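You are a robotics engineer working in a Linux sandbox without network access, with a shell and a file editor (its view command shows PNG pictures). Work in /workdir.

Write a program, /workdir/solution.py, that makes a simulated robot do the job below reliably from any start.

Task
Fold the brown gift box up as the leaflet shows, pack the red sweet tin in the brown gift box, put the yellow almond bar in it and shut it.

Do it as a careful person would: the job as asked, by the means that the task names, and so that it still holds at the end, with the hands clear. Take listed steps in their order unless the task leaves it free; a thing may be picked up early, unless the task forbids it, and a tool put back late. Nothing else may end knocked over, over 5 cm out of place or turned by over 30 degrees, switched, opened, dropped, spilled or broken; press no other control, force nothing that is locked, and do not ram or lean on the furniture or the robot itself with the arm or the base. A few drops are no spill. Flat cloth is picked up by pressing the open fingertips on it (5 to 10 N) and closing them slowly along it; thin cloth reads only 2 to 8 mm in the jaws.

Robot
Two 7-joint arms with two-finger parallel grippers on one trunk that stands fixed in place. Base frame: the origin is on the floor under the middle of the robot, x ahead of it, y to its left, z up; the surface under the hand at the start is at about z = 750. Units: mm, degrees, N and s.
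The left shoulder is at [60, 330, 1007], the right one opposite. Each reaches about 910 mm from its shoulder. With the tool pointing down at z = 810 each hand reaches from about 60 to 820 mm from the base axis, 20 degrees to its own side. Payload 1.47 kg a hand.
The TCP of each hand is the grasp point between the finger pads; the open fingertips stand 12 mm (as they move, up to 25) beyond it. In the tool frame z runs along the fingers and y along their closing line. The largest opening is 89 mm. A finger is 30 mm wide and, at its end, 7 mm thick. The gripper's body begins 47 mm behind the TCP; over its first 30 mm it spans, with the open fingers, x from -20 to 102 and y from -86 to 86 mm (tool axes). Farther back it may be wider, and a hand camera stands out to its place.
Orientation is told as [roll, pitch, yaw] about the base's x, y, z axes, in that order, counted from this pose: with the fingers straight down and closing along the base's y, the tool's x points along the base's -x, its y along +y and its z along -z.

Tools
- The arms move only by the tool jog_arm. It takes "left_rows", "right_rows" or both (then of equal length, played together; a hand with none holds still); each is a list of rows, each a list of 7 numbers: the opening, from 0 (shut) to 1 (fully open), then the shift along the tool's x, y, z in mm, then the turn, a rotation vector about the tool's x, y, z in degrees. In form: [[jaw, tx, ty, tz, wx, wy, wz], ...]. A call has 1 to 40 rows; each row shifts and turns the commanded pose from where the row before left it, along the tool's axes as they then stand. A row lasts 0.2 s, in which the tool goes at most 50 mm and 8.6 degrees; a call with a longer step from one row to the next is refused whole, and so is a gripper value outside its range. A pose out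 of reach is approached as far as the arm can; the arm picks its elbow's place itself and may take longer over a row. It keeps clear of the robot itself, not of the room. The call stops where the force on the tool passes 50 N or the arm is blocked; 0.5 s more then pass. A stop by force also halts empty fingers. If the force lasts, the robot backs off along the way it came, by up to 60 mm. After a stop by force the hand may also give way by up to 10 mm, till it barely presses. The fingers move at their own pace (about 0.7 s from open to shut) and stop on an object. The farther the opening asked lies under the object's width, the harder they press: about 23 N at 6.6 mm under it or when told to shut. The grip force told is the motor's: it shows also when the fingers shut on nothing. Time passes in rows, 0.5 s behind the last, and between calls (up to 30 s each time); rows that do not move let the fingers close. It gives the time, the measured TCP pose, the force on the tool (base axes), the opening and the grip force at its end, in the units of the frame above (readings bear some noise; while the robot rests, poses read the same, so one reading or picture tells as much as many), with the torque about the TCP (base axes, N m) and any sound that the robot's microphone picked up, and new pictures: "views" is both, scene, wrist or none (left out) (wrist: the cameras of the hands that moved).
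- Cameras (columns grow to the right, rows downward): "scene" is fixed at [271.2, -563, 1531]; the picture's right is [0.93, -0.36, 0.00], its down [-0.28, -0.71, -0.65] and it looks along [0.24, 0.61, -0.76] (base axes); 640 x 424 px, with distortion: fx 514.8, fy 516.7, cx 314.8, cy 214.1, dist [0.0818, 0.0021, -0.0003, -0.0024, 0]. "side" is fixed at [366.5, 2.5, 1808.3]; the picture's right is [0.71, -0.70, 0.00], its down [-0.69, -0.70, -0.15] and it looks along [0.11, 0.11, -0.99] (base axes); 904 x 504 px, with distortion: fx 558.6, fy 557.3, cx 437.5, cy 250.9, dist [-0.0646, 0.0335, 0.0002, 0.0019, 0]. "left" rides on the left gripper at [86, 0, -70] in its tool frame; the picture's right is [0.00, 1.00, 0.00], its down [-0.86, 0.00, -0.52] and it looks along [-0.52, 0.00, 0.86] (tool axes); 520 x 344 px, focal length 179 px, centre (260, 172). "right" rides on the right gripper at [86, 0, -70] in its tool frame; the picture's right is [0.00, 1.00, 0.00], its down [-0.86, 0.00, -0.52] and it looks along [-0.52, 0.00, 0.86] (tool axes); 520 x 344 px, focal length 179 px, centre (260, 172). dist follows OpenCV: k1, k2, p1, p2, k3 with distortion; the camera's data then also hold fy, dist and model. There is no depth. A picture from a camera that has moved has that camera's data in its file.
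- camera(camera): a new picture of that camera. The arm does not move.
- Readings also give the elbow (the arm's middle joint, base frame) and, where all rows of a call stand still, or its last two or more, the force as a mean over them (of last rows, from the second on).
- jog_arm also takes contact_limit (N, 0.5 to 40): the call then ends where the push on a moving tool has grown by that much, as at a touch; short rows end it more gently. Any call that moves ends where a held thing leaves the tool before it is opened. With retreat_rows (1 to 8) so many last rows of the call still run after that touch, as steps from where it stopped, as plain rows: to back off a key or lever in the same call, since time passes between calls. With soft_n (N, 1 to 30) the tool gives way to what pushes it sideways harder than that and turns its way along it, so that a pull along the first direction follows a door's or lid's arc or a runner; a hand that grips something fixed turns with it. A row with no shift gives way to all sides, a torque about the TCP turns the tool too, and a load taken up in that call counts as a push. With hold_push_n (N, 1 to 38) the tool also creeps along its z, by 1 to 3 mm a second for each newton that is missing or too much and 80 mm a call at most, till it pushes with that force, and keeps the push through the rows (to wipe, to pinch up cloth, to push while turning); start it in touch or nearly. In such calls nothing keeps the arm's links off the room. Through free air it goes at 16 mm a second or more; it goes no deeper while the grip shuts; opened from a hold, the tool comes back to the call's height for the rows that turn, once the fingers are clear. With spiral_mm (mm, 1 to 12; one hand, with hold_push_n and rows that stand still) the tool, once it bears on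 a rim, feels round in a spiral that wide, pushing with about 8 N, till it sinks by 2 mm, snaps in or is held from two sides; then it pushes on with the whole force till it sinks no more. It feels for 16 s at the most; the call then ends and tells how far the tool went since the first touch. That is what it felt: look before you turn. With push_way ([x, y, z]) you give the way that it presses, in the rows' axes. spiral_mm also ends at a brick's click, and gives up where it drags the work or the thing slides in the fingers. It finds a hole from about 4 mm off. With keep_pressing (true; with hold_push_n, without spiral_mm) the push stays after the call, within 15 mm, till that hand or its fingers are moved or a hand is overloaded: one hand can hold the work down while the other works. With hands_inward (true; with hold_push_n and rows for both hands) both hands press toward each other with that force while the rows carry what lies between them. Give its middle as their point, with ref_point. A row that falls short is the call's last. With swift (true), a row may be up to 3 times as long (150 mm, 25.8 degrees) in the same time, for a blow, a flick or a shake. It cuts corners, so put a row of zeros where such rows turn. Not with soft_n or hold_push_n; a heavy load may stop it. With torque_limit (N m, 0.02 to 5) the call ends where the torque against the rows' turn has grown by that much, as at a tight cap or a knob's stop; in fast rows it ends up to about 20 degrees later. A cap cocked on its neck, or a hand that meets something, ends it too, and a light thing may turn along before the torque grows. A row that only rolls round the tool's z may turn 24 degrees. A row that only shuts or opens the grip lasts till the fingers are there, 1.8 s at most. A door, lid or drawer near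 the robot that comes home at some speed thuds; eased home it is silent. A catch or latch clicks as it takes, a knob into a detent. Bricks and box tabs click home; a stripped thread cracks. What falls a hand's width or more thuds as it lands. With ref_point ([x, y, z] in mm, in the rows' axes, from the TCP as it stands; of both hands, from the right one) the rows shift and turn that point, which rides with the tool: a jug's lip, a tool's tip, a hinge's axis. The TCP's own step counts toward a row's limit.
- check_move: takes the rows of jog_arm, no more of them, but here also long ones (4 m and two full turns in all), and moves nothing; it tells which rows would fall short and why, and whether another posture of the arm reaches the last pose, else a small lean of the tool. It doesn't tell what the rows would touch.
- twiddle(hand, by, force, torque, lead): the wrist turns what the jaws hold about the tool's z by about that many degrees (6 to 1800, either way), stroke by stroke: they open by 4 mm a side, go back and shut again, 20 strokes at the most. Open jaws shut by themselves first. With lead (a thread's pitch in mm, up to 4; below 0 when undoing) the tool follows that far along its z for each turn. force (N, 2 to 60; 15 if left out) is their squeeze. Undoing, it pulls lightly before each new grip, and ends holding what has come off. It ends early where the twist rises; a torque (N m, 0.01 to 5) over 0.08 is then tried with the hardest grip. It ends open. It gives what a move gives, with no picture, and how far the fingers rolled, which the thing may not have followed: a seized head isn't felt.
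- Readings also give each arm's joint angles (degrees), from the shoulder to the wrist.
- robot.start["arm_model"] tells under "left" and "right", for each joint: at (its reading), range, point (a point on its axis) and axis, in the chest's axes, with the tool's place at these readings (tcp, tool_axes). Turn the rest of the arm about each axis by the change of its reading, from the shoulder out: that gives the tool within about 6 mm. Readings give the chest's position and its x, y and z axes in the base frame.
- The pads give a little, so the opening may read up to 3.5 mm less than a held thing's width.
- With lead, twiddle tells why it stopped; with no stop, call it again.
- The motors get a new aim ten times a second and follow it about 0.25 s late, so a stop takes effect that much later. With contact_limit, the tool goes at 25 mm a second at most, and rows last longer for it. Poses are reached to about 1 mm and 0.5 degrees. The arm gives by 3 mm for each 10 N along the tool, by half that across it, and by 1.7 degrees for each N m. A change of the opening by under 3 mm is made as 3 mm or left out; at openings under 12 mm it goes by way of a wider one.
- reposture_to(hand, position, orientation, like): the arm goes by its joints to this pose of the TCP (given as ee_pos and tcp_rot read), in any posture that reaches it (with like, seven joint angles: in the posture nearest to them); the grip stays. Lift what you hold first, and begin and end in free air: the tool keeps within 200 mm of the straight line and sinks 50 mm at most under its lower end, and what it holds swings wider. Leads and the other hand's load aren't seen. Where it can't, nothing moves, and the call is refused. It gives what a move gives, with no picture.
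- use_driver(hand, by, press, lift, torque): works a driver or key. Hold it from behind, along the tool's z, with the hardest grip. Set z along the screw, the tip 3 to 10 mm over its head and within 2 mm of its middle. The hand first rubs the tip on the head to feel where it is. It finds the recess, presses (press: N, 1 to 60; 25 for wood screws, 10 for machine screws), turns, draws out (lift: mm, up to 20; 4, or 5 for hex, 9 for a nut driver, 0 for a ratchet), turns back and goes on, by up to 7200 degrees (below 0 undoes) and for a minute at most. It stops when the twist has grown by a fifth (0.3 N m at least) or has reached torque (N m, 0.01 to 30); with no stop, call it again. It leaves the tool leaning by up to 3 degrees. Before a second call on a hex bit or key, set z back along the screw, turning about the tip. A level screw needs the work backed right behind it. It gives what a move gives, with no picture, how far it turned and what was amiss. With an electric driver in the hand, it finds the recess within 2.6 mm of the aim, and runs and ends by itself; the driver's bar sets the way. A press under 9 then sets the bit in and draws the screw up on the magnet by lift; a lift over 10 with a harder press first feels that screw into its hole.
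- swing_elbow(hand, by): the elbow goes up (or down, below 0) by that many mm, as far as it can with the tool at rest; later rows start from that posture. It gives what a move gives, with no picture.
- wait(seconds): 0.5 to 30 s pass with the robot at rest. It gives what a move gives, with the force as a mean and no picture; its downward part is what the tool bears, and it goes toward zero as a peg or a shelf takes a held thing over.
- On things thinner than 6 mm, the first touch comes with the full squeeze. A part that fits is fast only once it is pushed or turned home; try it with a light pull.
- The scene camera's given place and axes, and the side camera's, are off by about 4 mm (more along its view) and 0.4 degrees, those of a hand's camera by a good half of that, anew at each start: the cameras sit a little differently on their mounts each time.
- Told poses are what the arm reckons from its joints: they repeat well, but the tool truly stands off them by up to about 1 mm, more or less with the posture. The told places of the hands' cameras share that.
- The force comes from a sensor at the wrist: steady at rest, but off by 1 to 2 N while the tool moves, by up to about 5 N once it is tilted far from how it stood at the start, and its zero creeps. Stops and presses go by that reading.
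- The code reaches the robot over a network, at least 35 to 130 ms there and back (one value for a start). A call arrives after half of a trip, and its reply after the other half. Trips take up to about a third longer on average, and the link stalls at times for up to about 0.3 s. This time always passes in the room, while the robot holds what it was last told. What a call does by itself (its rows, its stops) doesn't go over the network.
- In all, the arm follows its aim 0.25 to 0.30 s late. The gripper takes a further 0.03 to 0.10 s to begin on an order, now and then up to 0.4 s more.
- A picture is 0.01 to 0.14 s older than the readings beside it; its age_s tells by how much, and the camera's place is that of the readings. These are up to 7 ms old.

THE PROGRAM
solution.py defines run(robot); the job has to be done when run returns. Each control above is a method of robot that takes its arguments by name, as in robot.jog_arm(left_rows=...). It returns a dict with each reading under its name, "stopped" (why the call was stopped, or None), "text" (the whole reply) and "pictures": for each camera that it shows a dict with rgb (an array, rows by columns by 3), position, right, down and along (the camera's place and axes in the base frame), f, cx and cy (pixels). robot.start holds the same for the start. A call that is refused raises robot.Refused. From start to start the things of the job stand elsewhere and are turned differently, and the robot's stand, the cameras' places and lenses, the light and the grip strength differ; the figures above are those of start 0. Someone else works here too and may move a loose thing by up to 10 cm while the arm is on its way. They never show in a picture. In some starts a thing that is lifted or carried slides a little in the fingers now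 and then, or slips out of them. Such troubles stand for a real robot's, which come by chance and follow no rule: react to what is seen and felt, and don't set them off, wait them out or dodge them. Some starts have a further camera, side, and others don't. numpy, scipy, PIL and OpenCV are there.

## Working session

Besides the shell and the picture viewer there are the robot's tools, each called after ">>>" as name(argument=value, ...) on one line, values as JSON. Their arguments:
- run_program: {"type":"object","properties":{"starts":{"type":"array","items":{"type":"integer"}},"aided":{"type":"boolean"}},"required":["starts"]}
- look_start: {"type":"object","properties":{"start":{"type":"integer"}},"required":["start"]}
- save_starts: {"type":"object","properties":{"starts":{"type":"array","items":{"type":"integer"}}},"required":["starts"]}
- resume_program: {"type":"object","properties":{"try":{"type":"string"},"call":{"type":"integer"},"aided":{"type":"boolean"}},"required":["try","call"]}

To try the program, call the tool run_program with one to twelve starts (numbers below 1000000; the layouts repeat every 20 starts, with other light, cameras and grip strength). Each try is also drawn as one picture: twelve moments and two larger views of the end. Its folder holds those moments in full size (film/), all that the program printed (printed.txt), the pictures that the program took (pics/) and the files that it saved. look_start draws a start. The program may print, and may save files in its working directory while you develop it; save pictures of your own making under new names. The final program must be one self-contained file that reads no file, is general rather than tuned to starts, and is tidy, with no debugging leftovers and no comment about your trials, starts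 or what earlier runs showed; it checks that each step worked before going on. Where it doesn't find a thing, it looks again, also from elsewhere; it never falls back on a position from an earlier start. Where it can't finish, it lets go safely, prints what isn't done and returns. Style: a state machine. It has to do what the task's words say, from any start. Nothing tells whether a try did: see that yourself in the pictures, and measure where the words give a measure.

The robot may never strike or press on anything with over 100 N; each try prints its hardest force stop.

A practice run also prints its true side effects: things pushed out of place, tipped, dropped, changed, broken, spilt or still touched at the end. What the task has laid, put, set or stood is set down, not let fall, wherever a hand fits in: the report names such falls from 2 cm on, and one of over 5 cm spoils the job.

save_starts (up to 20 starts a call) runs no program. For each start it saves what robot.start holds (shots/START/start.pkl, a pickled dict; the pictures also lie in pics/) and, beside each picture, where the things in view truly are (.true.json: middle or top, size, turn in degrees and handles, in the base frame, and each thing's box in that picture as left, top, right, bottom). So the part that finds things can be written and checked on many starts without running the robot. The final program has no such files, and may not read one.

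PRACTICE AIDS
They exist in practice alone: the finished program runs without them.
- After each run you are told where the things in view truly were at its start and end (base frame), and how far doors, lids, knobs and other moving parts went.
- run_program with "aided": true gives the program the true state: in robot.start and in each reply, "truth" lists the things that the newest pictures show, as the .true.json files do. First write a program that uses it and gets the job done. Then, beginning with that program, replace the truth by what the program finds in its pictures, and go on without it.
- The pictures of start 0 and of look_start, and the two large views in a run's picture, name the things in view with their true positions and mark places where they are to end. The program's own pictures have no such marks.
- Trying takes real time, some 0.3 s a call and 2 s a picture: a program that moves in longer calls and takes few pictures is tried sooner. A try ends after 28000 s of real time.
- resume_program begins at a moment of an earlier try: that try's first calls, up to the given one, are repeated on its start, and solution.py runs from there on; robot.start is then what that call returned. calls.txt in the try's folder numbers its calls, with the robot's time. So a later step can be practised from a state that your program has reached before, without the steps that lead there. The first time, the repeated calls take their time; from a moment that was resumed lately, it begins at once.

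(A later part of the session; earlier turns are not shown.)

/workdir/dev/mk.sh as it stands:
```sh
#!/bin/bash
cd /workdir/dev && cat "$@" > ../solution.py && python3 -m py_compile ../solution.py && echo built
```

```bash
cd /workdir; cat src/a_geo.py; cat src/b_arms.py
```

```text
"""Fold a card gift box, pack a tin and a bar in it and shut it.

Units are mm, degrees, N and s. The box's own frame has its origin in the middle of
its floor, X toward the lid, Y to the left and Z up from the table.
"""
import math
import re

import cv2
import numpy as np
from scipy.spatial.transform import Rotation

TABLE = 750.0
SIDE = {'left': 1, 'right': -1}
FULL_OPENING = 88.8


class Trouble(Exception):
    """A step did not come out as it should."""


# ---------------------------------------------------------------- geometry

def vec(*values):
    return np.array(values, float)


def sin(angle):
    return math.sin(math.radians(angle))


def cos(angle):
    return math.cos(math.radians(angle))


def turn(x, y, z):
    return Rotation.from_rotvec([x, y, z], degrees=True).as_matrix()


# A hand's pose is [x, y, z, lean x, lean y, yaw, opening in mm]: the place of the TCP, the
# way that the top of the hand leans, and its turn (0 with its camera toward the robot).

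def attitude(pose):
    return turn(-pose[4], pose[3], 0) @ turn(0, 0, pose[5]) @ np.diag([-1.0, 1.0, -1.0])


def finger_reach(opening):
    """How far the fingertips stand beyond the TCP."""
    return math.sqrt(55.0 ** 2 - (opening / 2 - 8.9) ** 2) - 30.0


def shifted(pose, by=(0, 0, 0), opening=None):
    return np.r_[pose[:3] + by, pose[3:6], pose[6] if opening is None else opening]


class Frame:
    """A frame on the table. With side -1 it is mirrored, so that +Y is to the right."""

    def __init__(self, x, y, yaw, side=1):
        self.origin, self.yaw, self.side = vec(x, y, TABLE), yaw, side
        self.axes = turn(0, 0, yaw) @ np.diag([1, side, 1])
        self.hand = 'left' if side > 0 else 'right'

    def toward(self, side):
        return Frame(*self.origin[:2], self.yaw, side)

    @property
    def opposite(self):
        return self.toward(-self.side)

    def point(self, *local):
        return self.origin + self.axes @ vec(*local)

    def local(self, point):
        return self.axes.T @ (np.asarray(point, float) - self.origin)

    def pose(self, at, lean=(0, 0), yaw=0, opening=0, spot=(0, 0)):
        """The pose that brings a spot of the fingertips (tool x, y from their middle) to `at`."""
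        pose = np.r_[0, 0, 0, (self.axes @ vec(*lean, 0))[:2], yaw * self.side + self.yaw, opening]
        pose[:3] = self.point(*at) - attitude(pose) @ vec(spot[0], spot[1] * self.side, finger_reach(opening))
        return pose

    def moved(self, pose, *by):
        return shifted(pose, self.axes @ vec(*by))


def across(*half):
    """An outline that is symmetric about the X axis, from its left half."""
    return list(half) + [(x, -y) for x, y in reversed(half)]


def cut_blank():
    """Each panel's parent, a point of its crease, the way it extends from there, and its outline."""
    panels = {
        'floor': (None, (0, 0), (1, 0), across((-64, 97.7), (64, 97.7))),
        'front': ('floor', (-64, 0), (-1, 0), across((-127, 94.5), (-64, 94.5))),
        'back': ('floor', (64, 0), (1, 0), across((64, 94.5), (127, 94.5))),
        'lid': ('back', (127, 0), (1, 0), across((127, 87), (251.5, 87))),
        'tuck': ('lid', (251.5, 0), (1, 0), across((251.5, 82), (289.5, 82), (303.5, 76), (309.5, 62))),
    }
    ear = [(67, 94.5), (67, 150), (71, 154.5), (108.5, 154.5), (122.5, 130), (125, 94.5)]
    wing = [(130, 87), (134, 102), (145, 115), (154, 123), (169, 133), (183, 141), (226, 141), (246, 87)]
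    for s in (1, -1):
        for name, parent, crease, outline in (
                ('front ear', 'front', 94.5, [(-x, y) for x, y in ear]),
                ('back ear', 'back', 94.5, ear),
                ('wing', 'lid', 87, wing),
                ('outer', 'floor', 97.7, [(-65, 97.7), (-65, 161), (65, 161), (65, 97.7)]),
                ('top', ('outer', s), 161, [(-62, 161), (-62, 168.3), (62, 168.3), (62, 161)]),
                ('inner', ('top', s), 168.3, [(-61, 168.3), (-58, 229), (58, 229), (61, 168.3)])):
            panels[name, s] = (parent, (0, crease * s), (0, s), [(x, y * s) for x, y in outline])
    return panels


PANELS = cut_blank()


def fold_blank(angles):
    """The outline of each panel in the box's frame, with its creases folded by these angles."""
    placed, outlines = {None: (np.eye(3), vec(0, 0, 1.5))}, {}
    for name, (parent, crease, (dx, dy), outline) in PANELS.items():
        rotation, offset = placed[parent]
        angle = angles.get(name, 0)
        folded = rotation @ turn(dy * angle, -dx * angle, 0)
        placed[name] = folded, offset + (rotation - folded) @ vec(*crease, 0)
        outlines[name] = np.array(outline, float) @ folded[:, :2].T + placed[name][1]
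    return outlines


# ---------------------------------------------------------------- arms

class Arms:
    """Moves the hands along lists of poses, and keeps track of where they are told to be."""

    GIVE = 0.45  # mm that a pressing hand is held back from its aim by each newton

    def __init__(self, robot):
        self.robot, self.reading = robot, robot.start
        self.aim = {hand: vec(0, 0, 0, 0, 0, 0, self.opening(hand)) for hand in SIDE}
        self.aim = {hand: self.measured(hand) for hand in SIDE}
        self.unsure = set()

    def force(self, hand):
        return vec(*self.reading[hand + '_force'])

    def opening(self, hand):
        return min(FULL_OPENING, self.reading[hand + '_gripper_width'])

    def measured(self, hand):
        rotation = Rotation.from_euler('xyz', self.reading[hand + '_tcp_rot'], degrees=True).as_matrix()
        up = rotation[:, 2]
        lean = up[:2] / max(np.hypot(*up[:2]), 1e-9) * math.degrees(math.acos(min(1, up[2])))
        upright = turn(-lean[1], lean[0], 0).T @ rotation
        yaw = math.degrees(math.atan2(upright[1, 0], upright[0, 0]))
        yaw += 360 * round((self.aim[hand][5] - yaw) / 360)
        return np.r_[self.reading[hand + '_ee_pos'], lean, yaw, self.aim[hand][6]]

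    def fingertip(self, frame, spot=(0, 0)):
        """Where a spot of the fingertips of the frame's hand is, in that frame."""
        pose = self.measured(frame.hand)
        reach = finger_reach(self.opening(frame.hand))
        return frame.local(pose[:3] + attitude(pose) @ vec(spot[0], spot[1] * frame.side, reach))

    def call(self, control, **arguments):
        try:
            self.reading = getattr(self.robot, control)(**arguments)
        except self.robot.Refused as refusal:
            raise Trouble(f'the robot refused a move ({refusal})')
        return self.reading

    def rows_along(self, hand, way, step, swing):
        path = [self.aim[hand]]
        for goal in way:
            start = path[-1]
            change = goal[:6] - start[:6]
            count = max(1, math.ceil(max(np.linalg.norm(change[:3]) / step,
                                         (np.linalg.norm(change[3:5]) + abs(change[5])) / swing) - 1e-6))
            path += [np.r_[start[:6] + change * k / count, goal[6]] for k in range(1, count + 1)]
        return path[1:]

    def move(self, ways, step=40, swing=8, rest=0, **options):
        """Play the ways (hand: poses) together. Tells whether they were played to their end."""
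        paths = {hand: self.rows_along(hand, way, step, swing) for hand, way in ways.items()}
        count = max(map(len, paths.values())) + rest
        paths = {hand: path + path[-1:] * (count - len(path)) for hand, path in paths.items()}
        done = 0
        for _ in range(count // 40 + 5):
            parts = {hand: [self.aim[hand]] + path[done:done + 40] for hand, path in paths.items()}
            rows = {hand + '_rows': [self.row(a, b) for a, b in zip(part, part[1:])] for hand, part in parts.items()}
            reply = self.call('jog_arm', **rows, **options)
            self.take_stock(parts, 'hold_push_n' in options)
            stop = reply['stopped']
            if 'out of reach' in reply['text']:
                raise Trouble('a pose was out of reach')
            if stop and 'left the tool' in stop:
                if options.get('hold_push_n') or self.carrying:
                    return False
                done += max(1, int(re.search(r'row (\d+)', stop).group(1)) - 1)
            elif stop and 'contact_limit' in options:
                return False
            elif stop:
                raise Trouble(stop)
            else:
                done += 40
            if done >= count:
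                return True
            for hand, path in paths.items():
                path[done] = self.rows_along(hand, [path[done]], step * 1.2, swing * 1.05)[0]
        raise Trouble('a move kept being stopped')

    carrying = False

    @staticmethod
    def row(start, end):
        axes = attitude(start).T
        rotation = Rotation.from_matrix(axes @ attitude(end)).as_rotvec(degrees=True)
        return [float(v) for v in np.r_[end[6] / FULL_OPENING, axes @ (end[:3] - start[:3]), rotation]]

    def take_stock(self, parts, pressing):
        """Work out the robot's own aim after a call: stops and presses move it off the one given."""
        for hand, part in parts.items():
            self.aim[hand] = part[-1]
            pose = self.measured(hand)
            if pressing:
                self.aim[hand] = shifted(pose, -self.GIVE * self.force(hand))
                self.unsure.add(hand)
            elif (hand in self.unsure and np.linalg.norm(self.force(hand)) < 5
                  and np.linalg.norm(pose[:3] - part[0][:3]) > 15):
                self.aim[hand] = pose
                self.unsure.discard(hand)
        if self.reading['stopped'] or 'out of reach' in self.reading['text']:
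            self.aim = {hand: self.measured(hand) for hand in SIDE}
            self.unsure = set(SIDE)

    def go(self, frame, *way, **options):
        return self.move({frame.hand: way}, **options)

    def fly(self, ways, **options):
        return self.move(ways, step=80, swing=18, swift=True, **options)

    def press(self, frame, force, way=(0, 0, -1), rest=2):
        """Push along `way` with this force, and keep it up until the hand is moved."""
        pose = self.aim[frame.hand]
        self.go(frame, pose, rest=rest, hold_push_n=force, keep_pressing=True,
                push_way=[float(v) for v in attitude(pose).T @ frame.axes @ vec(*way)])

    def back_off(self, frame, *by):
        self.go(frame, frame.moved(self.measured(frame.hand), *by))

    def wait(self, seconds):
        self.call('wait', seconds=seconds)
```

```bash
cd /workdir; cat src/x_debug.py src/c_truth.py src/d_job.py; cat src/mk.sh; cat dev/logs.sh
```

```text
np.set_printoptions(precision=1, suppress=True, linewidth=200)
_LOG = open('log.txt', 'w')
def log(*a):
    _LOG.write(' '.join(str(x) for x in a) + '\n'); _LOG.flush()
TRUTH = {}
class Spy:
    def __init__(s, robot):
        s.r = robot; s.start = robot.start; s.Refused = robot.Refused; s.n = 0; s.t = 0; s.note(robot.start)
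    def note(s, rep):
        for t in (rep.get('truth') or []) if not isinstance(rep.get('truth'), dict) else rep['truth'].get('things', []):
            if t['name'] != 'lid': TRUTH[t['name'].replace('brown gift box ', '')] = dict(t, n=s.n)
        s.t = rep.get('clock', s.t)
    def __getattr__(s, name):
        def f(**kw):
            rep = getattr(s.r, name)(**kw); s.n += 1; s.note(rep); SPY[0] = s
            text = rep.get('text', '')
            odd = [l[:200] for l in text.split('\n') if 'out of reach' in l or 'sound' in l.lower() or 'heard' in l or 'click' in l]
            if rep.get('stopped') or odd: log(f'  [{s.n}] t={s.t}', str(rep.get('stopped') or '')[11:70], odd or '')
            return rep
        return f
SPY = [None]
def truth_line(tag=''):
    if 'brown gift box' not in TRUTH: return
    b = TRUTH['brown gift box']; s = SPY[0]
    short = lambda k: k.replace('left ', 'L').replace('right ', 'R').replace(' wall', '').replace('wall ', '').replace('front ', 'f').replace('back ', 'b').replace('lid ', '').replace(' flap', '')
    log(f'  ANG {tag} n={s and s.n} t={s and s.t}', ' '.join(short(k) + '=' + str(round(t['now'])) + ('' if s is None or s.n - t['n'] < 3 else '?') for k, t in sorted(TRUTH.items()) if 'now' in t and abs(t['now']) > 1.5), [round(v) for v in b['centre']], b['yaw'] + 90, b['tilt'])
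def hand_line(arms, frame, tag):
    h = frame.hand
    log(f'  [{SPY[0] and SPY[0].n}] {tag} {h[0]} err={(arms.measured(h) - arms.aim[h])[:3]} F={frame.axes.T @ arms.force(h)} w={arms.opening(h)}')


CENTRES = [[467.0, 54.0], [523.0, 21.0], [531.0, -23.0], [572.0, -99.0], [516.0, -102.0], [483.0, 132.0], [464.0, 4.0], [520.0, -35.0], [567.0, 109.0], [524.0, 8.0], [515.0, 51.0], [474.0, 49.0], [478.0, -35.0], [469.0, 12.0], [521.0, 21.0], [563.0, -23.0], [577.0, 106.0], [563.0, 0.0], [520.0, 6.0], [482.0, 25.0]]
EDGES = [300,349,348,396,342,303,302,351,397,350,330,300,298,294,348,406,395,398,346,300]
class Eyes:
    def __init__(s, robot): s.robot = robot
    def layout(s):
        c = TRUTH['brown gift box']['centre']
        return int(np.argmin([math.hypot(c[0] - a, c[1] - b) for a, b in CENTRES]))
    def edge(s): return EDGES[s.layout()]
    def box(s, tag='', cams=('scene',)):
        for c in cams: s.robot.camera(camera=c)
        truth_line(tag)
        t = TRUTH['brown gift box']; return Frame(*t['centre'][:2], t['yaw'] + 90)
    def thing(s, name):
        t = TRUTH[name]; return Frame(*t['centre'][:2], (t['yaw'] + 180) % 180 - 90)

# ---------------------------------------------------------------- poses
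# Each is given in the frame of the hand's own side of the box.

EDGE_OF_TIP = (16, 0)


def parked(side, yaw, opening=0):
    """Clear of the box, with room for the camera to swing round."""
    return side.pose((-30, 290, 170), (0, 10), yaw, opening)


def front_grip(side, opening=0, up=0, roll=0, out=0):
    """Holding the front wall from above; `out` draws the fingers back along themselves."""
    return side.pose((-64 - 3 * (opening > 0), 30 + out * sin(30), 35 + up + out * cos(30)), (0, 30 + roll), 270, opening)


def flap_pose(side, crease, flat, inward, angle, radius, lean, yaw):
    """The closed fingertips against the outer face of a flap that is folded by this angle."""
    along = cos(angle) * flat + sin(angle) * inward
    outward = sin(angle) * flat - cos(angle) * inward
    normal = attitude(side.pose((0, 0, 0), lean, yaw)).T @ side.axes @ outward
    spot = -np.clip(normal[:2] * 3, -1, 1) * (16, 7 * side.side)
    return side.pose(crease + radius * along + 1.5 * outward, lean, yaw, 0, spot)


def straddle(side, inner, outer):
    """The fingertips at two places (Y, Z) on either side of a side wall."""
    span = vec(*outer) - inner
    lean = math.degrees(math.atan2(-span[1], span[0]))
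    return side.pose((-3, *(inner + span / 2)), (0, lean), 0, np.hypot(*span))


# ---------------------------------------------------------------- the job

class Job:
    POSTURE = [60, -25, -30, 118, -12, 82, -142]

    def __init__(self, robot):
        self.arms, self.eyes = Arms(robot), Eyes(robot)
        self.angles, self.box, self.edge, self.side = {}, None, None, 1

    def sides(self):
        near = self.box.toward(self.side)
        return near, near.opposite

    def look(self, tag='', **kw):
        self.box = self.eyes.box(tag, **kw)
        return self.sides()

    def yaw_in(self, side):
        return (self.arms.aim[side.hand][5] - side.yaw) * side.side

    def by_parking(self, side, yaw, opening=0):
        return [parked(side, self.yaw_in(side), opening), parked(side, yaw, opening)]

    def get_ready(self):
        arms = self.arms
        for hand, s in SIDE.items():
            if arms.reading[hand + '_joint angles'][6] > 0:
                arms.call('reposture_to', hand=hand, position=[400, 220 * s, 1080], orientation=[0, 0, 0], like=self.POSTURE)
                arms.aim[hand] = arms.measured(hand)
        self.edge = self.eyes.edge()
        self.look('start', cams=())

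    def pull_to_edge(self):
        """Push the blank by its side flaps until its front wall stands out over the table's edge."""
        arms, goal = self.arms, Frame(self.edge + 88, self.box.origin[1], 0)

        def behind(frame, hand, x, z):
            pose = frame.toward(SIDE[hand]).pose((x, 195, z), (-10, 0), 0, 0, EDGE_OF_TIP)
            pose[5] = 0
            return pose

        arms.fly({hand: [behind(self.box, hand, 60, 110), behind(self.box, hand, 76, 25)] for hand in SIDE}, rest=1)
        arms.move({hand: [behind(self.box, hand, 76, 3)] for hand in SIDE})
        arms.move({hand: [arms.aim[hand]] for hand in SIDE}, rest=2, hold_push_n=3)
        ways = {hand: [np.r_[behind(goal, hand, 60, 0)[:2], arms.aim[hand][2:]]] for hand in SIDE}
        arms.move(ways, step=14, hold_push_n=3)
        arms.move({hand: [shifted(arms.aim[hand], (6, 0, 10)), shifted(arms.aim[hand], (6, 0, 45))] for hand in SIDE})
        self.side = -1 if goal.origin[1] > 0 else 1
        self.look('pushed')

    def bear_down(self, side, end, spot, goal, force):
        """Lean on an over-folded wall, which gives way slowly, until it is down to the goal angle."""
        for _ in range(15):
            self.arms.press(side, force, (-0.3 * end, 0, -0.95), rest=3)
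            x, _, z = self.arms.fingertip(side, spot)
            radius = math.hypot(64 - end * x, z - 1.5)
            angle = 180 - math.degrees(math.asin((z - 1.5) / radius) - math.asin(1.5 / radius))
            log(f'   bear {angle:.1f} r={radius:.0f}')
            if angle > goal:
                return
        raise Trouble('a wall would not fold over')

    def raise_front(self):
        arms, (near, far) = self.arms, self.sides()
        hold = far.pose((25, 40, 3), (20, 0), 180, 71, EDGE_OF_TIP)

        def hook(x, z, lean=35):
            return near.pose((x, 45, z), (-lean, 0), 180, 0, EDGE_OF_TIP)

        def arc(angle, radius=50, lean=35):
            return hook(-64 - radius * cos(angle) - 1.5 * sin(angle), 1.5 + radius * sin(angle) - 1.5 * cos(angle), lean)

        arms.fly({near.hand: [near.pose((-20, 220, 150), yaw=90), near.pose((-110, 200, 150), (-15, 0), 180)],
                  far.hand: [far.pose((40, 150, 110), (5, 0), 90, 71), far.moved(hold, 0, 0, 60), far.moved(hold, 0, 0, 20)]}, rest=1)
        arms.go(far, far.moved(hold, 0, 0, 2))
        arms.press(far, 26, rest=3)
        arms.fly({near.hand: [hook(-150, 60), hook(-140, 5), hook(-135, -25)]})
        arms.go(near, hook(-112, -25), hook(-112, 10), *map(arc, (30, 50, 70, 90, 105, 120)), arc(135, 52, 30), arc(146, 52, 20))
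        hand_line(arms, near, 'front')
        self.bear_down(near, -1, EDGE_OF_TIP, 147, 15)
        arms.go(near, arc(125, 56))
        arms.go(near, arc(105, 56), arc(85, 56), near.moved(arc(65, 56), 0, 0, 20), near.moved(arc(65, 56), 0, 60, 80))
        self.angles['front'] = 75
        arms.back_off(far, 0, 0, 40)
        self.look('front done')

    def raise_back(self):
        arms, (near, far) = self.arms, self.sides()

        def grip(z, opening=0, roll=0):
            return far.pose((-64 - 3 * (opening > 0), 20, z), (0, roll), 90, opening)

        def under_wing(angle, y=113, behind=None):
            behind = angle / 4.5 if behind is None else behind
            at = (64 + 130 * cos(angle) + behind * sin(angle), y, 130 * sin(angle) - behind * cos(angle))
            return near.pose(at, (0, 65), 90, 0, EDGE_OF_TIP)

        def on_wall(angle, radius=52, y=50, lean=(18, 20)):
            at = (64 + radius * cos(angle) + 1.5 * sin(angle), y, 1.5 + radius * sin(angle) - 1.5 * cos(angle))
            return near.pose(at, lean, 90, 0, (0, 7))

        arms.fly({near.hand: [near.pose((-60, 230, 150), (0, 10), 150), near.pose((150, 220, 120), (0, 40), 90), under_wing(25, 190, 0)],
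                  far.hand: [far.pose((0, 40, 110), (5, 0), 140, 71), grip(90, 53), grip(35, 53)]}, rest=1)
        arms.go(far, grip(35))
        arms.fly({near.hand: [under_wing(17, 190, 0)], far.hand: [grip(115, 0, 10)]}, rest=1)
        arms.go(near, under_wing(17, behind=0))
        arms.go(far, grip(35))
        arms.go(far, grip(35, 44))
        hold = far.pose((-15, 25, 3), opening=FULL_OPENING)
        arms.fly({far.hand: [grip(100, 44), far.moved(hold, 0, 0, 90), far.moved(hold, 0, 0, 30)]})
        arms.go(far, far.moved(hold, 0, 0, 2))
        arms.press(far, 30, rest=3)
        arms.go(near, *map(under_wing, (28, 40, 52, 64, 76, 88, 100, 85, 70, 55, 40)))
        self.angles['back'] = 38

        hold = far.pose((0, 200, 3), (0, 45), 90, FULL_OPENING, (-16, 0))
        arms.back_off(far, 0, 0, 70)
        arms.fly({far.hand: [far.pose((-10, 190, 80), (0, 20), 20, FULL_OPENING), far.moved(hold, 0, 0, 20)]}, rest=1)
        arms.go(far, far.moved(hold, 0, 0, 2))
        arms.press(far, 30, rest=3)
        near, far = self.look('half back')
        down_the_lid = [on_wall(105, 120, 100, (22, 50)), on_wall(112, 90, 75, (25, 35)), on_wall(120)]
        arms.go(near, *map(under_wing, (52, 64, 76, 88, 100)), *down_the_lid)
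        arms.go(near, on_wall(135, 55, lean=(12, 12)), on_wall(150, 55, lean=(12, 12)), step=10)
        self.bear_down(near, 1, (0, 7), 156, 33)
        arms.go(near, on_wall(125))
        self.angles['back'] = 88
        arms.fly({near.hand: down_the_lid[1::-1] + [under_wing(95), under_wing(80), under_wing(78, 210)]})
        arms.back_off(far, 0, 0, 60)
        self.look('back done')

    def take_front_wall(self, far, near_way):
        """The far hand takes hold of the front wall, while the near one goes its way."""
        self.arms.fly({far.opposite.hand: near_way,
                       far.hand: self.by_parking(far, 270, 44) + [front_grip(far, 44, out=130), front_grip(far, 44)]}, rest=1)
        self.arms.go(far, front_grip(far))
        self.angles['front'] = 90

    def leave_front_wall(self, far):
        self.arms.go(far, front_grip(far, 30))
        self.arms.go(far, front_grip(far, 30, out=60), front_grip(far, 30, out=130))

    def fold_ears(self):
        arms, (near, far) = self.arms, self.sides()

        def ear(end, angle, wall=90):
            up, inward = vec(end * cos(wall), 0, sin(wall)), vec(-end * sin(wall), 0, cos(wall))
            return flap_pose(near, vec(64 * end, 94.5, 1.5) + 25 * up, vec(0, 1, 0), inward, angle, 42, (0, 45), 0)

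        start = ear(1, -65)
        self.take_front_wall(far, self.by_parking(near, 0) + [near.moved(start, -30, 130, 70), near.moved(start, 0, 90, 30), start])
        arms.go(near, *[ear(1, a) for a in range(-40, 121, 20)], *[ear(1, a, 84) for a in (140, 155, 170, 178)], rest=6)
        truth_line('')
        self.angles['back ear', near.side] = 82
        start = ear(-1, -35)
        arms.go(near, *[ear(1, a) for a in (140, 110, 80, 60)])
        arms.fly({near.hand: [near.moved(ear(1, 60), 0, 50, 40), near.moved(start, 0, 60, 40), start]})
        arms.go(near, *[ear(-1, a) for a in (*range(-20, 141, 20), 155, 170)], rest=2)
        self.angles['front ear', near.side] = 85
        arms.go(near, *[ear(-1, a) for a in (140, 110, 80, 60)], near.moved(ear(-1, 60), 0, 50, 60))
        self.look('ears')

    def change_hands(self):
        near, far = self.sides()
        self.leave_front_wall(far)
        self.side = -self.side
        self.look('changed')

    def roll_side(self, take=False):
        arms, (near, far) = self.arms, self.sides()

        def under(y, z, lean=60, yaw=90, x=-25):
            return near.pose((x, y, z), (0, lean), yaw, 0, (16 * sin(yaw), -7 * cos(yaw)))

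        def arc(angle, *how):
            return under(97.7 + 112 * cos(angle) + 1.5 * sin(angle), 1.5 + 112 * sin(angle) - 1.5 * cos(angle), *how)

        def roll(*places, **options):
            arms.go(near, *[straddle(near, p[:2], p[2:]) for p in places], **options)

        way = [under(250, 110, 50, 45), under(265, 60)]
        if take:
            self.take_front_wall(far, self.by_parking(near, 90) + way[1:])
        else:
            arms.fly({near.hand: way})
        arms.go(far, front_grip(far, up=33, roll=12), rest=1)
        arms.go(near, under(250, 52), under(205, 50))
        arms.go(far, front_grip(far, up=1))
        arms.press(far, 12)
        near, far = self.look('flap down')
        arms.go(near, arc(40), arc(55, 55, 80), arc(70, 50, 45), arc(85, 45, 10, -15), arc(97, 45, 0, -10))
        self.angles['outer', near.side] = 90
        roll((84, 112, 84.1, 111.9), (80, 111, 95, 98), (77, 110, 108, 84), (74, 108, 118, 71), (65, 101, 112, 66), (59, 93, 108, 61))
        roll((55, 83, 104, 57), (54, 72, 101, 52), (54, 64, 100, 48)); self.look('over')
        roll((53, 54, 100, 43), (53, 45, 100, 38)); hand_line(arms, near, 'dip'); self.look('dip')
        roll((56, 35, 100, 31), (62, 25, 100, 25)); hand_line(arms, near, 'dip'); self.look('dip')
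        roll((67, 19, 100, 19), (73, 14, 100, 14)); hand_line(arms, near, 'dip'); self.look('dip')
        for k in range(6):
            gap = arms.opening(near.hand)
            arms.go(near, shifted(straddle(near, (99.2 - max(10, gap - 4), 14), (99.2, 14)), opening=0), rest=4)
            hand_line(arms, near, 'squeeze'); truth_line()
            if arms.opening(near.hand) < 12:
                break
        self.look('squeezed')
        self.angles['top', near.side] = self.angles['inner', near.side] = 90
        roll((82, 14, 106, 14), rest=1)
        roll((82, 100, 106, 100))
        self.look('rolled')


def run(robot):
    job = Job(Spy(robot))
    try:
        job.get_ready(); job.pull_to_edge(); job.raise_front(); job.raise_back()
        job.fold_ears(); job.change_hands(); job.fold_ears(); job.roll_side()
        job.change_hands(); job.roll_side(True)
    except Trouble as e:
        log('TROUBLE', e)
    job.look('end', cams=('scene', 'left', 'right'))
#!/bin/bash
cd /workdir/src && cat "$@" > ../solution.py && python3 -m py_compile ../solution.py && echo built
#!/bin/bash
cd /workdir; N=$(ls -d runs/* | tail -1 | sed 's/_start.*//'); date +%T
for D in ${N}_start*; do echo == $D; cat $D/log.txt | grep -E "${2:-.}" | cut -c1-${1:-210}; tail -4 $D/printed.txt; done
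```

```bash
cd /workdir; cat src/mock.py; ls runs | tail -5
```

```text
"""offline clearance + reach check of solution.py: python3 mock.py layout [limit] [regex]"""
import sys, os, json, re, inspect, numpy as np, cv2
os.chdir('/tmp'); sys.path.insert(0, '/workdir')
import solution as S
from scipy.spatial.transform import Rotation
def boxes(op):
    t = S.finger_reach(op); o = op / 2; B = []
    for s in (1, -1):
        for d in range(0, 60, 6):
            y1 = o + 7 + .55 * (d + 3); y0 = o if d < 45 else min(o, 12)
            B.append(('fing', (-16, min(s * y0, s * y1), t - d - 6), (16, max(s * y0, s * y1), t - d)))
    w = max(52, o + 42)
    B += [('link', (-20, -w, -62), (20, w, t - 58)), ('body', (-30, -50, -100), (30, 50, -47)), ('body', (-37, -50, -152), (37, 50, -100)), ('bbox', (-56, -19, -120), (-30, 19, -82)), ('cam', (76, -13, -98), (108, 13, -66)),
          ('strut', (37, -7, -128), (60, 7, -105)), ('strut', (58, -7, -112), (80, 7, -88)), ('wrist', (-38, -38, -280), (38, 38, -152)), ('wrist', (-50, -50, -370), (50, 50, -280))]
    return [b[0] for b in B], np.array([b[1] for b in B], float), np.array([b[2] for b in B], float)
def corners(lo, hi):
    g = np.array([[a, b, c] for a in (0, .5, 1) for b in (0, .5, 1) for c in (0, .5, 1)])
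    return (lo[:, None] + g[None] * (hi - lo)[:, None]).reshape(-1, 3)
def sdf(P, lo, hi):
    q = np.abs(P[:, None] - (lo + hi)[None] / 2) - (hi - lo)[None] / 2
    return np.linalg.norm(np.maximum(q, 0), axis=2) + np.minimum(q.max(2), 0)
def samples(poly):
    pts = []
    for a, b in zip(poly, np.roll(poly, -1, 0)):
        n = int(np.linalg.norm(b - a) / 5) + 1; pts.append(a + (b - a) * np.arange(n)[:, None] / n)
    e = np.vstack(pts); c = poly.mean(0)
    return np.vstack([e] + [c + (e[::2] - c) * k for k in (.85, .65, .45, .25)])
class Mock:
    class Refused(Exception): pass
    def __init__(s, n, limit):
        s.T = {t['name']: t for t in json.load(open(f'/workdir/shots/{n}/pics/000_scene.true.json'))['things']}
        for c in ('left', 'right', 'side'):
            f = f'/workdir/shots/{n}/pics/000_{c}.true.json'
            if os.path.exists(f): s.T.update({t['name']: t for t in json.load(open(f))['things']})
        s.n = n; s.limit = limit; s.t = 0; s.cache = None; s.out = []
        s.p = {h: np.array([400., 220 * v, 1080]) for h, v in S.SIDE.items()}; s.R = {h: np.diag([-1., 1, -1]) for h in S.SIDE}; s.op = {h: 88.8 for h in S.SIDE}
        s.start = s.reply()
    def reply(s):
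        r = {'stopped': None, 'text': '', 'clock': round(s.t, 1), 'truth': [t for k, t in s.T.items() if 'now' not in t], 'pictures': {}}
        for h in S.SIDE:
            r.update({h + '_ee_pos': s.p[h], h + '_tcp_rot': Rotation.from_matrix(s.R[h] @ np.diag([-1., 1, -1])).as_euler('xyz', degrees=True), h + '_force': [0, 0, 0], h + '_gripper_width': s.op[h], h + '_joint angles': [0] * 6 + [-100]})
        return r
    def camera(s, camera): return s.reply()
    def wait(s, seconds): s.t += seconds; return s.reply()
    def world(s):
        job = s.job; key = (str(job.angles), tuple(job.box.origin))
        if s.cache is None or s.cache[0] != key:
            P, N = [], []
            for k, poly in S.fold_blank(job.angles).items():
                q = samples(poly) @ job.box.toward(1).axes.T + job.box.origin; P.append(q); N += [k if isinstance(k, str) else k[0] + '+-'[k[1] < 0]] * len(q)
            for name, (l, w, hgt) in (('red sweet tin', (92, 56, 20)), ('yellow almond bar', (110, 44, 18))):
                t = s.T[name]; F = S.Frame(*t['centre'][:2], t['yaw'])
                q = samples(np.array([F.point(a * l / 2, b * w / 2, hgt - 1.5) for a, b in ((1, 1), (1, -1), (-1, -1), (-1, 1))])); P.append(q); N += [name[-3:]] * len(q)
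            s.cache = key, np.vstack(P), np.array(N)
        return s.cache[1:]
    def jog_arm(s, **kw):
        st = [f for f in inspect.stack() if f.filename.endswith('solution.py')]
        fr = [f for f in st if type(f.frame.f_locals.get('self')).__name__ == 'Job']; s.job = fr[0].frame.f_locals['self']
        where = f'{fr[-1].function}:{fr[0].lineno}' + ('F' if kw.get('swift') else '')
        if fr[0].function == 'bear_down': s.p[fr[0].frame.f_locals['side'].hand][2] -= 2
        rows = {h: kw[h + '_rows'] for h in S.SIDE if h + '_rows' in kw}; worst = {}
        def see(key, d, i):
            if d < worst.get(key, (1e9,))[0]: worst[key] = (d, i)
        n = len(next(iter(rows.values()))); s.t += .2 * n + .6
        P, N = s.world()
        for i in range(n):
            for h in rows:
                r = np.array(rows[h][i]); assert np.linalg.norm(r[1:4]) <= (150 if kw.get('swift') else 50) and np.linalg.norm(r[4:]) <= (25.8 if kw.get('swift') else 8.6), (where, r)
            steps = {h: (s.R[h] @ np.array(rows[h][i][1:4]), Rotation.from_rotvec(np.array(rows[h][i][4:]) / 2, degrees=True).as_matrix()) for h in rows}
            for half in (0, 1):
                for h in rows: s.p[h] = s.p[h] + steps[h][0] / 2; s.R[h] = s.R[h] @ steps[h][1]; s.op[h] = rows[h][i][0] * 88.8
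                G = {h: boxes(s.op[h]) for h in S.SIDE}
                for h in rows:
                    names, lo, hi = G[h]; R, p = s.R[h], s.p[h]
                    W = p - 326 * R[:, 2] - np.array([60, 330 * S.SIDE[h], 1007]); ax = W @ R[:, 2]; rad = np.sqrt(W @ W - ax * ax)
                    see((h[0], 'reach', ''), 640 - np.hypot(ax, rad - 76), i)
                    C = corners(lo, hi) @ R.T + p; on = C[:, 0] > S.EDGES[s.n]
                    if on.any(): k = np.argmin(np.where(on, C[:, 2], 1e9)); see((h[0], names[k // 27], 'table'), C[k, 2] - 750, i)
                    if FAST: continue
                    Q = (P - p) @ R; m = (np.abs(Q[:, :2]).max(1) < 125) & (Q[:, 2] < 40)
                    if m.any():
                        D = sdf(Q[m], lo, hi) - 1.5; d = D.min(1)
                        for nm in set(N[m][d < s.limit]):
                            k = np.argmin(np.where(N[m] == nm, d, 1e9)); see((h[0], names[D[k].argmin()], nm), d[k], i)
                    o = 'left' if h == 'right' else 'right'; D = sdf((C - s.p[o]) @ s.R[o], *G[o][1:]); k = np.unravel_index(D.argmin(), D.shape)
                    see((h[0], names[k[0] // 27], 'other ' + G[o][0][k[1]]), D.min() - 15, i)
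        bad = [f'{k[0]}.{k[1]}~{k[2]}:{d:.0f}@{i + 1}' for k, (d, i) in sorted(worst.items(), key=lambda e: e[1]) if d < s.limit and (not FAST or k[1] == 'reach')]
        if bad: s.out.append(f'{where} ({n}) ' + ' '.join(bad))
        if fr[0].function == 'pull_to_edge' and 'hold_push_n' in kw and n > 3 and np.abs(np.array(rows['left'])[:, 1:4]).sum() > 5:
            b = s.T['brown gift box']; s.T['brown gift box'] = dict(b, centre=[S.EDGES[s.n] + 95, b['centre'][1], 751], yaw=-90)
        if hasattr(s.job, 'mock_box'): s.T['brown gift box'] = dict(s.T['brown gift box'], centre=[*s.job.mock_box, 751], yaw=-90)
        return s.reply()
FAST = sys.argv[1] == 'all'
for n in range(20) if FAST else [int(sys.argv[1])]:
    m = Mock(n, float(sys.argv[2]) if len(sys.argv) > 2 else 6); S.TRUTH.clear(); S.run(m)
    for l in dict.fromkeys(m.out):
        if len(sys.argv) < 4 or re.search(sys.argv[3], l): print(n, l)
print('time', round(m.t), [l for l in open('/tmp/log.txt') if 'TROUBLE' in l])
023_start6
023_start8
024_start12
024_start6
024_start8
```

```bash
cd /workdir/src && ./mk.sh a_geo.py b_arms.py x_debug.py c_truth.py d_job.py && python3 mock.py 12 3 | cut -c1-220
```

```text
built
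12 pull_to_edge:374 (1) l.fing~table:3@1 r.fing~table:3@1
12 pull_to_edge:375 (3) l.fing~table:3@1 r.fing~table:3@1
12 pull_to_edge:377 (10) r.fing~inner-:-0@2 l.fing~inner+:0@5 l.fing~table:3@1 r.fing~table:3@1
12 raise_front:409 (11) l.fing~front:-4@2
12 raise_back:435 (1) r.fing~front:-4@1
12 raise_back:438 (2) r.fing~front:-4@2
12 raise_back:442 (1) r.fing~floor:2@1
12 raise_back:443 (4) r.fing~floor:2@1
12 raise_back:454 (14) l.fing~wing+:-4@1
12 raise_back:459F (7) l.body~wing+:-27@1 l.body~lid:-15@1 l.link~wing+:-9@2 l.fing~wing+:-4@3 l.fing~lid:-4@1 l.cam~tuck:-3@1 l.fing~back:2@1
12 fold_ears:467 (1) r.fing~front:-4@1
12 fold_ears:483 (19) l.body~wing+:-17@13 l.body~lid:-11@13 l.body~back ear+:-10@13 l.bbox~wing+:-9@11 l.fing~back ear+:-4@5 l.fing~back:-0@13 l.link~back:1@13 l.link~wing+:2@6
12 fold_ears:487 (4) l.bbox~wing+:-6@1 l.fing~back ear+:-4@2 l.body~wing+:-2@4 l.link~wing+:2@4 l.body~lid:2@1
12 fold_ears:489 (13) l.body~front ear+:-7@11 l.fing~front ear+:-4@4 l.fing~back ear+:-1@8
12 fold_ears:491 (6) l.fing~front ear+:-4@1 l.fing~back ear+:-4@2
12 fold_ears:467 (1) l.fing~front:-3@1
12 fold_ears:483 (19) r.body~wing-:-17@13 r.body~lid:-11@13 r.body~back ear-:-10@13 r.bbox~wing-:-9@11 r.fing~back ear-:-4@5 r.fing~back:-0@13 r.link~back:1@13 r.link~wing-:2@6
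12 fold_ears:487 (4) r.bbox~wing-:-6@1 r.fing~back ear-:-4@2 r.body~wing-:-2@4 r.link~wing-:2@4 r.body~lid:2@1
12 fold_ears:489 (13) r.body~front ear-:-7@11 r.fing~front ear-:-4@4 r.fing~back ear-:-1@8
12 fold_ears:491 (6) r.fing~front ear-:-4@1 r.fing~back ear-:-4@2
12 roll_side:517 (3) l.fing~front:-2@1
12 roll_side:519 (2) l.fing~front:-2@2
12 roll_side:520 (3) l.fing~front:-2@1
12 roll_side:524 (6) r.fing~inner-:-4@6
12 roll_side:525 (3) r.link~inner-:-14@3 r.fing~inner-:-3@1 r.fing~back ear-:-3@3 r.fing~front ear-:-1@3 r.fing~outer-:1@3
12 roll_side:526 (2) r.body~inner-:-25@2 r.fing~back ear-:-4@2 r.fing~front ear-:-1@2 r.fing~outer-:1@2
12 roll_side:527 (2) r.body~inner-:-28@1 r.fing~back ear-:-4@2 r.fing~front ear-:-3@2 r.fing~outer-:-1@2 r.fing~top-:-1@2
12 roll_side:528 (2) r.body~inner-:-27@1 r.fing~back ear-:-4@2 r.fing~top-:-4@1 r.fing~front ear-:-3@2 r.fing~outer-:-2@2 r.link~top-:-2@2
12 roll_side:531 (5) r.body~inner-:-26@1 r.fing~top-:-4@1 r.fing~front ear-:-4@1 r.fing~outer-:-4@1 r.fing~back ear-:-4@1
12 roll_side:537 (2) r.fing~back ear-:-2@1 r.fing~front ear-:2@1
12 roll_side:538 (3) r.fing~back ear-:2@1
12 roll_side:467 (1) r.fing~front:-3@1
12 roll_side:517 (3) r.fing~front:-2@1
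12 roll_side:519 (2) r.fing~front:-2@1
12 roll_side:520 (3) r.fing~front:-2@1
12 roll_side:524 (6) l.fing~inner+:-4@6
12 roll_side:525 (3) l.link~inner+:-14@3 l.fing~inner+:-3@1 l.fing~back ear+:-3@3 l.fing~front ear+:-1@3 l.fing~outer+:1@3
12 roll_side:526 (2) l.body~inner+:-25@2 l.fing~back ear+:-4@2 l.fing~front ear+:-1@2 l.fing~outer+:1@2
12 roll_side:527 (2) l.body~inner+:-28@1 l.fing~back ear+:-4@2 l.fing~front ear+:-3@2 l.fing~outer+:-1@2 l.fing~top+:-1@2
12 roll_side:528 (2) l.body~inner+:-27@1 l.fing~back ear+:-4@2 l.fing~top+:-4@1 l.fing~front ear+:-3@2 l.fing~outer+:-2@2 l.link~top+:-2@2
12 roll_side:531 (5) l.body~inner+:-26@1 l.fing~top+:-4@1 l.fing~front ear+:-4@1 l.fing~outer+:-4@1 l.fing~back ear+:-4@1
12 roll_side:537 (2) l.fing~back ear+:-2@1 l.fing~front ear+:2@1
12 roll_side:538 (3) l.fing~back ear+:2@1
time 142 []
```

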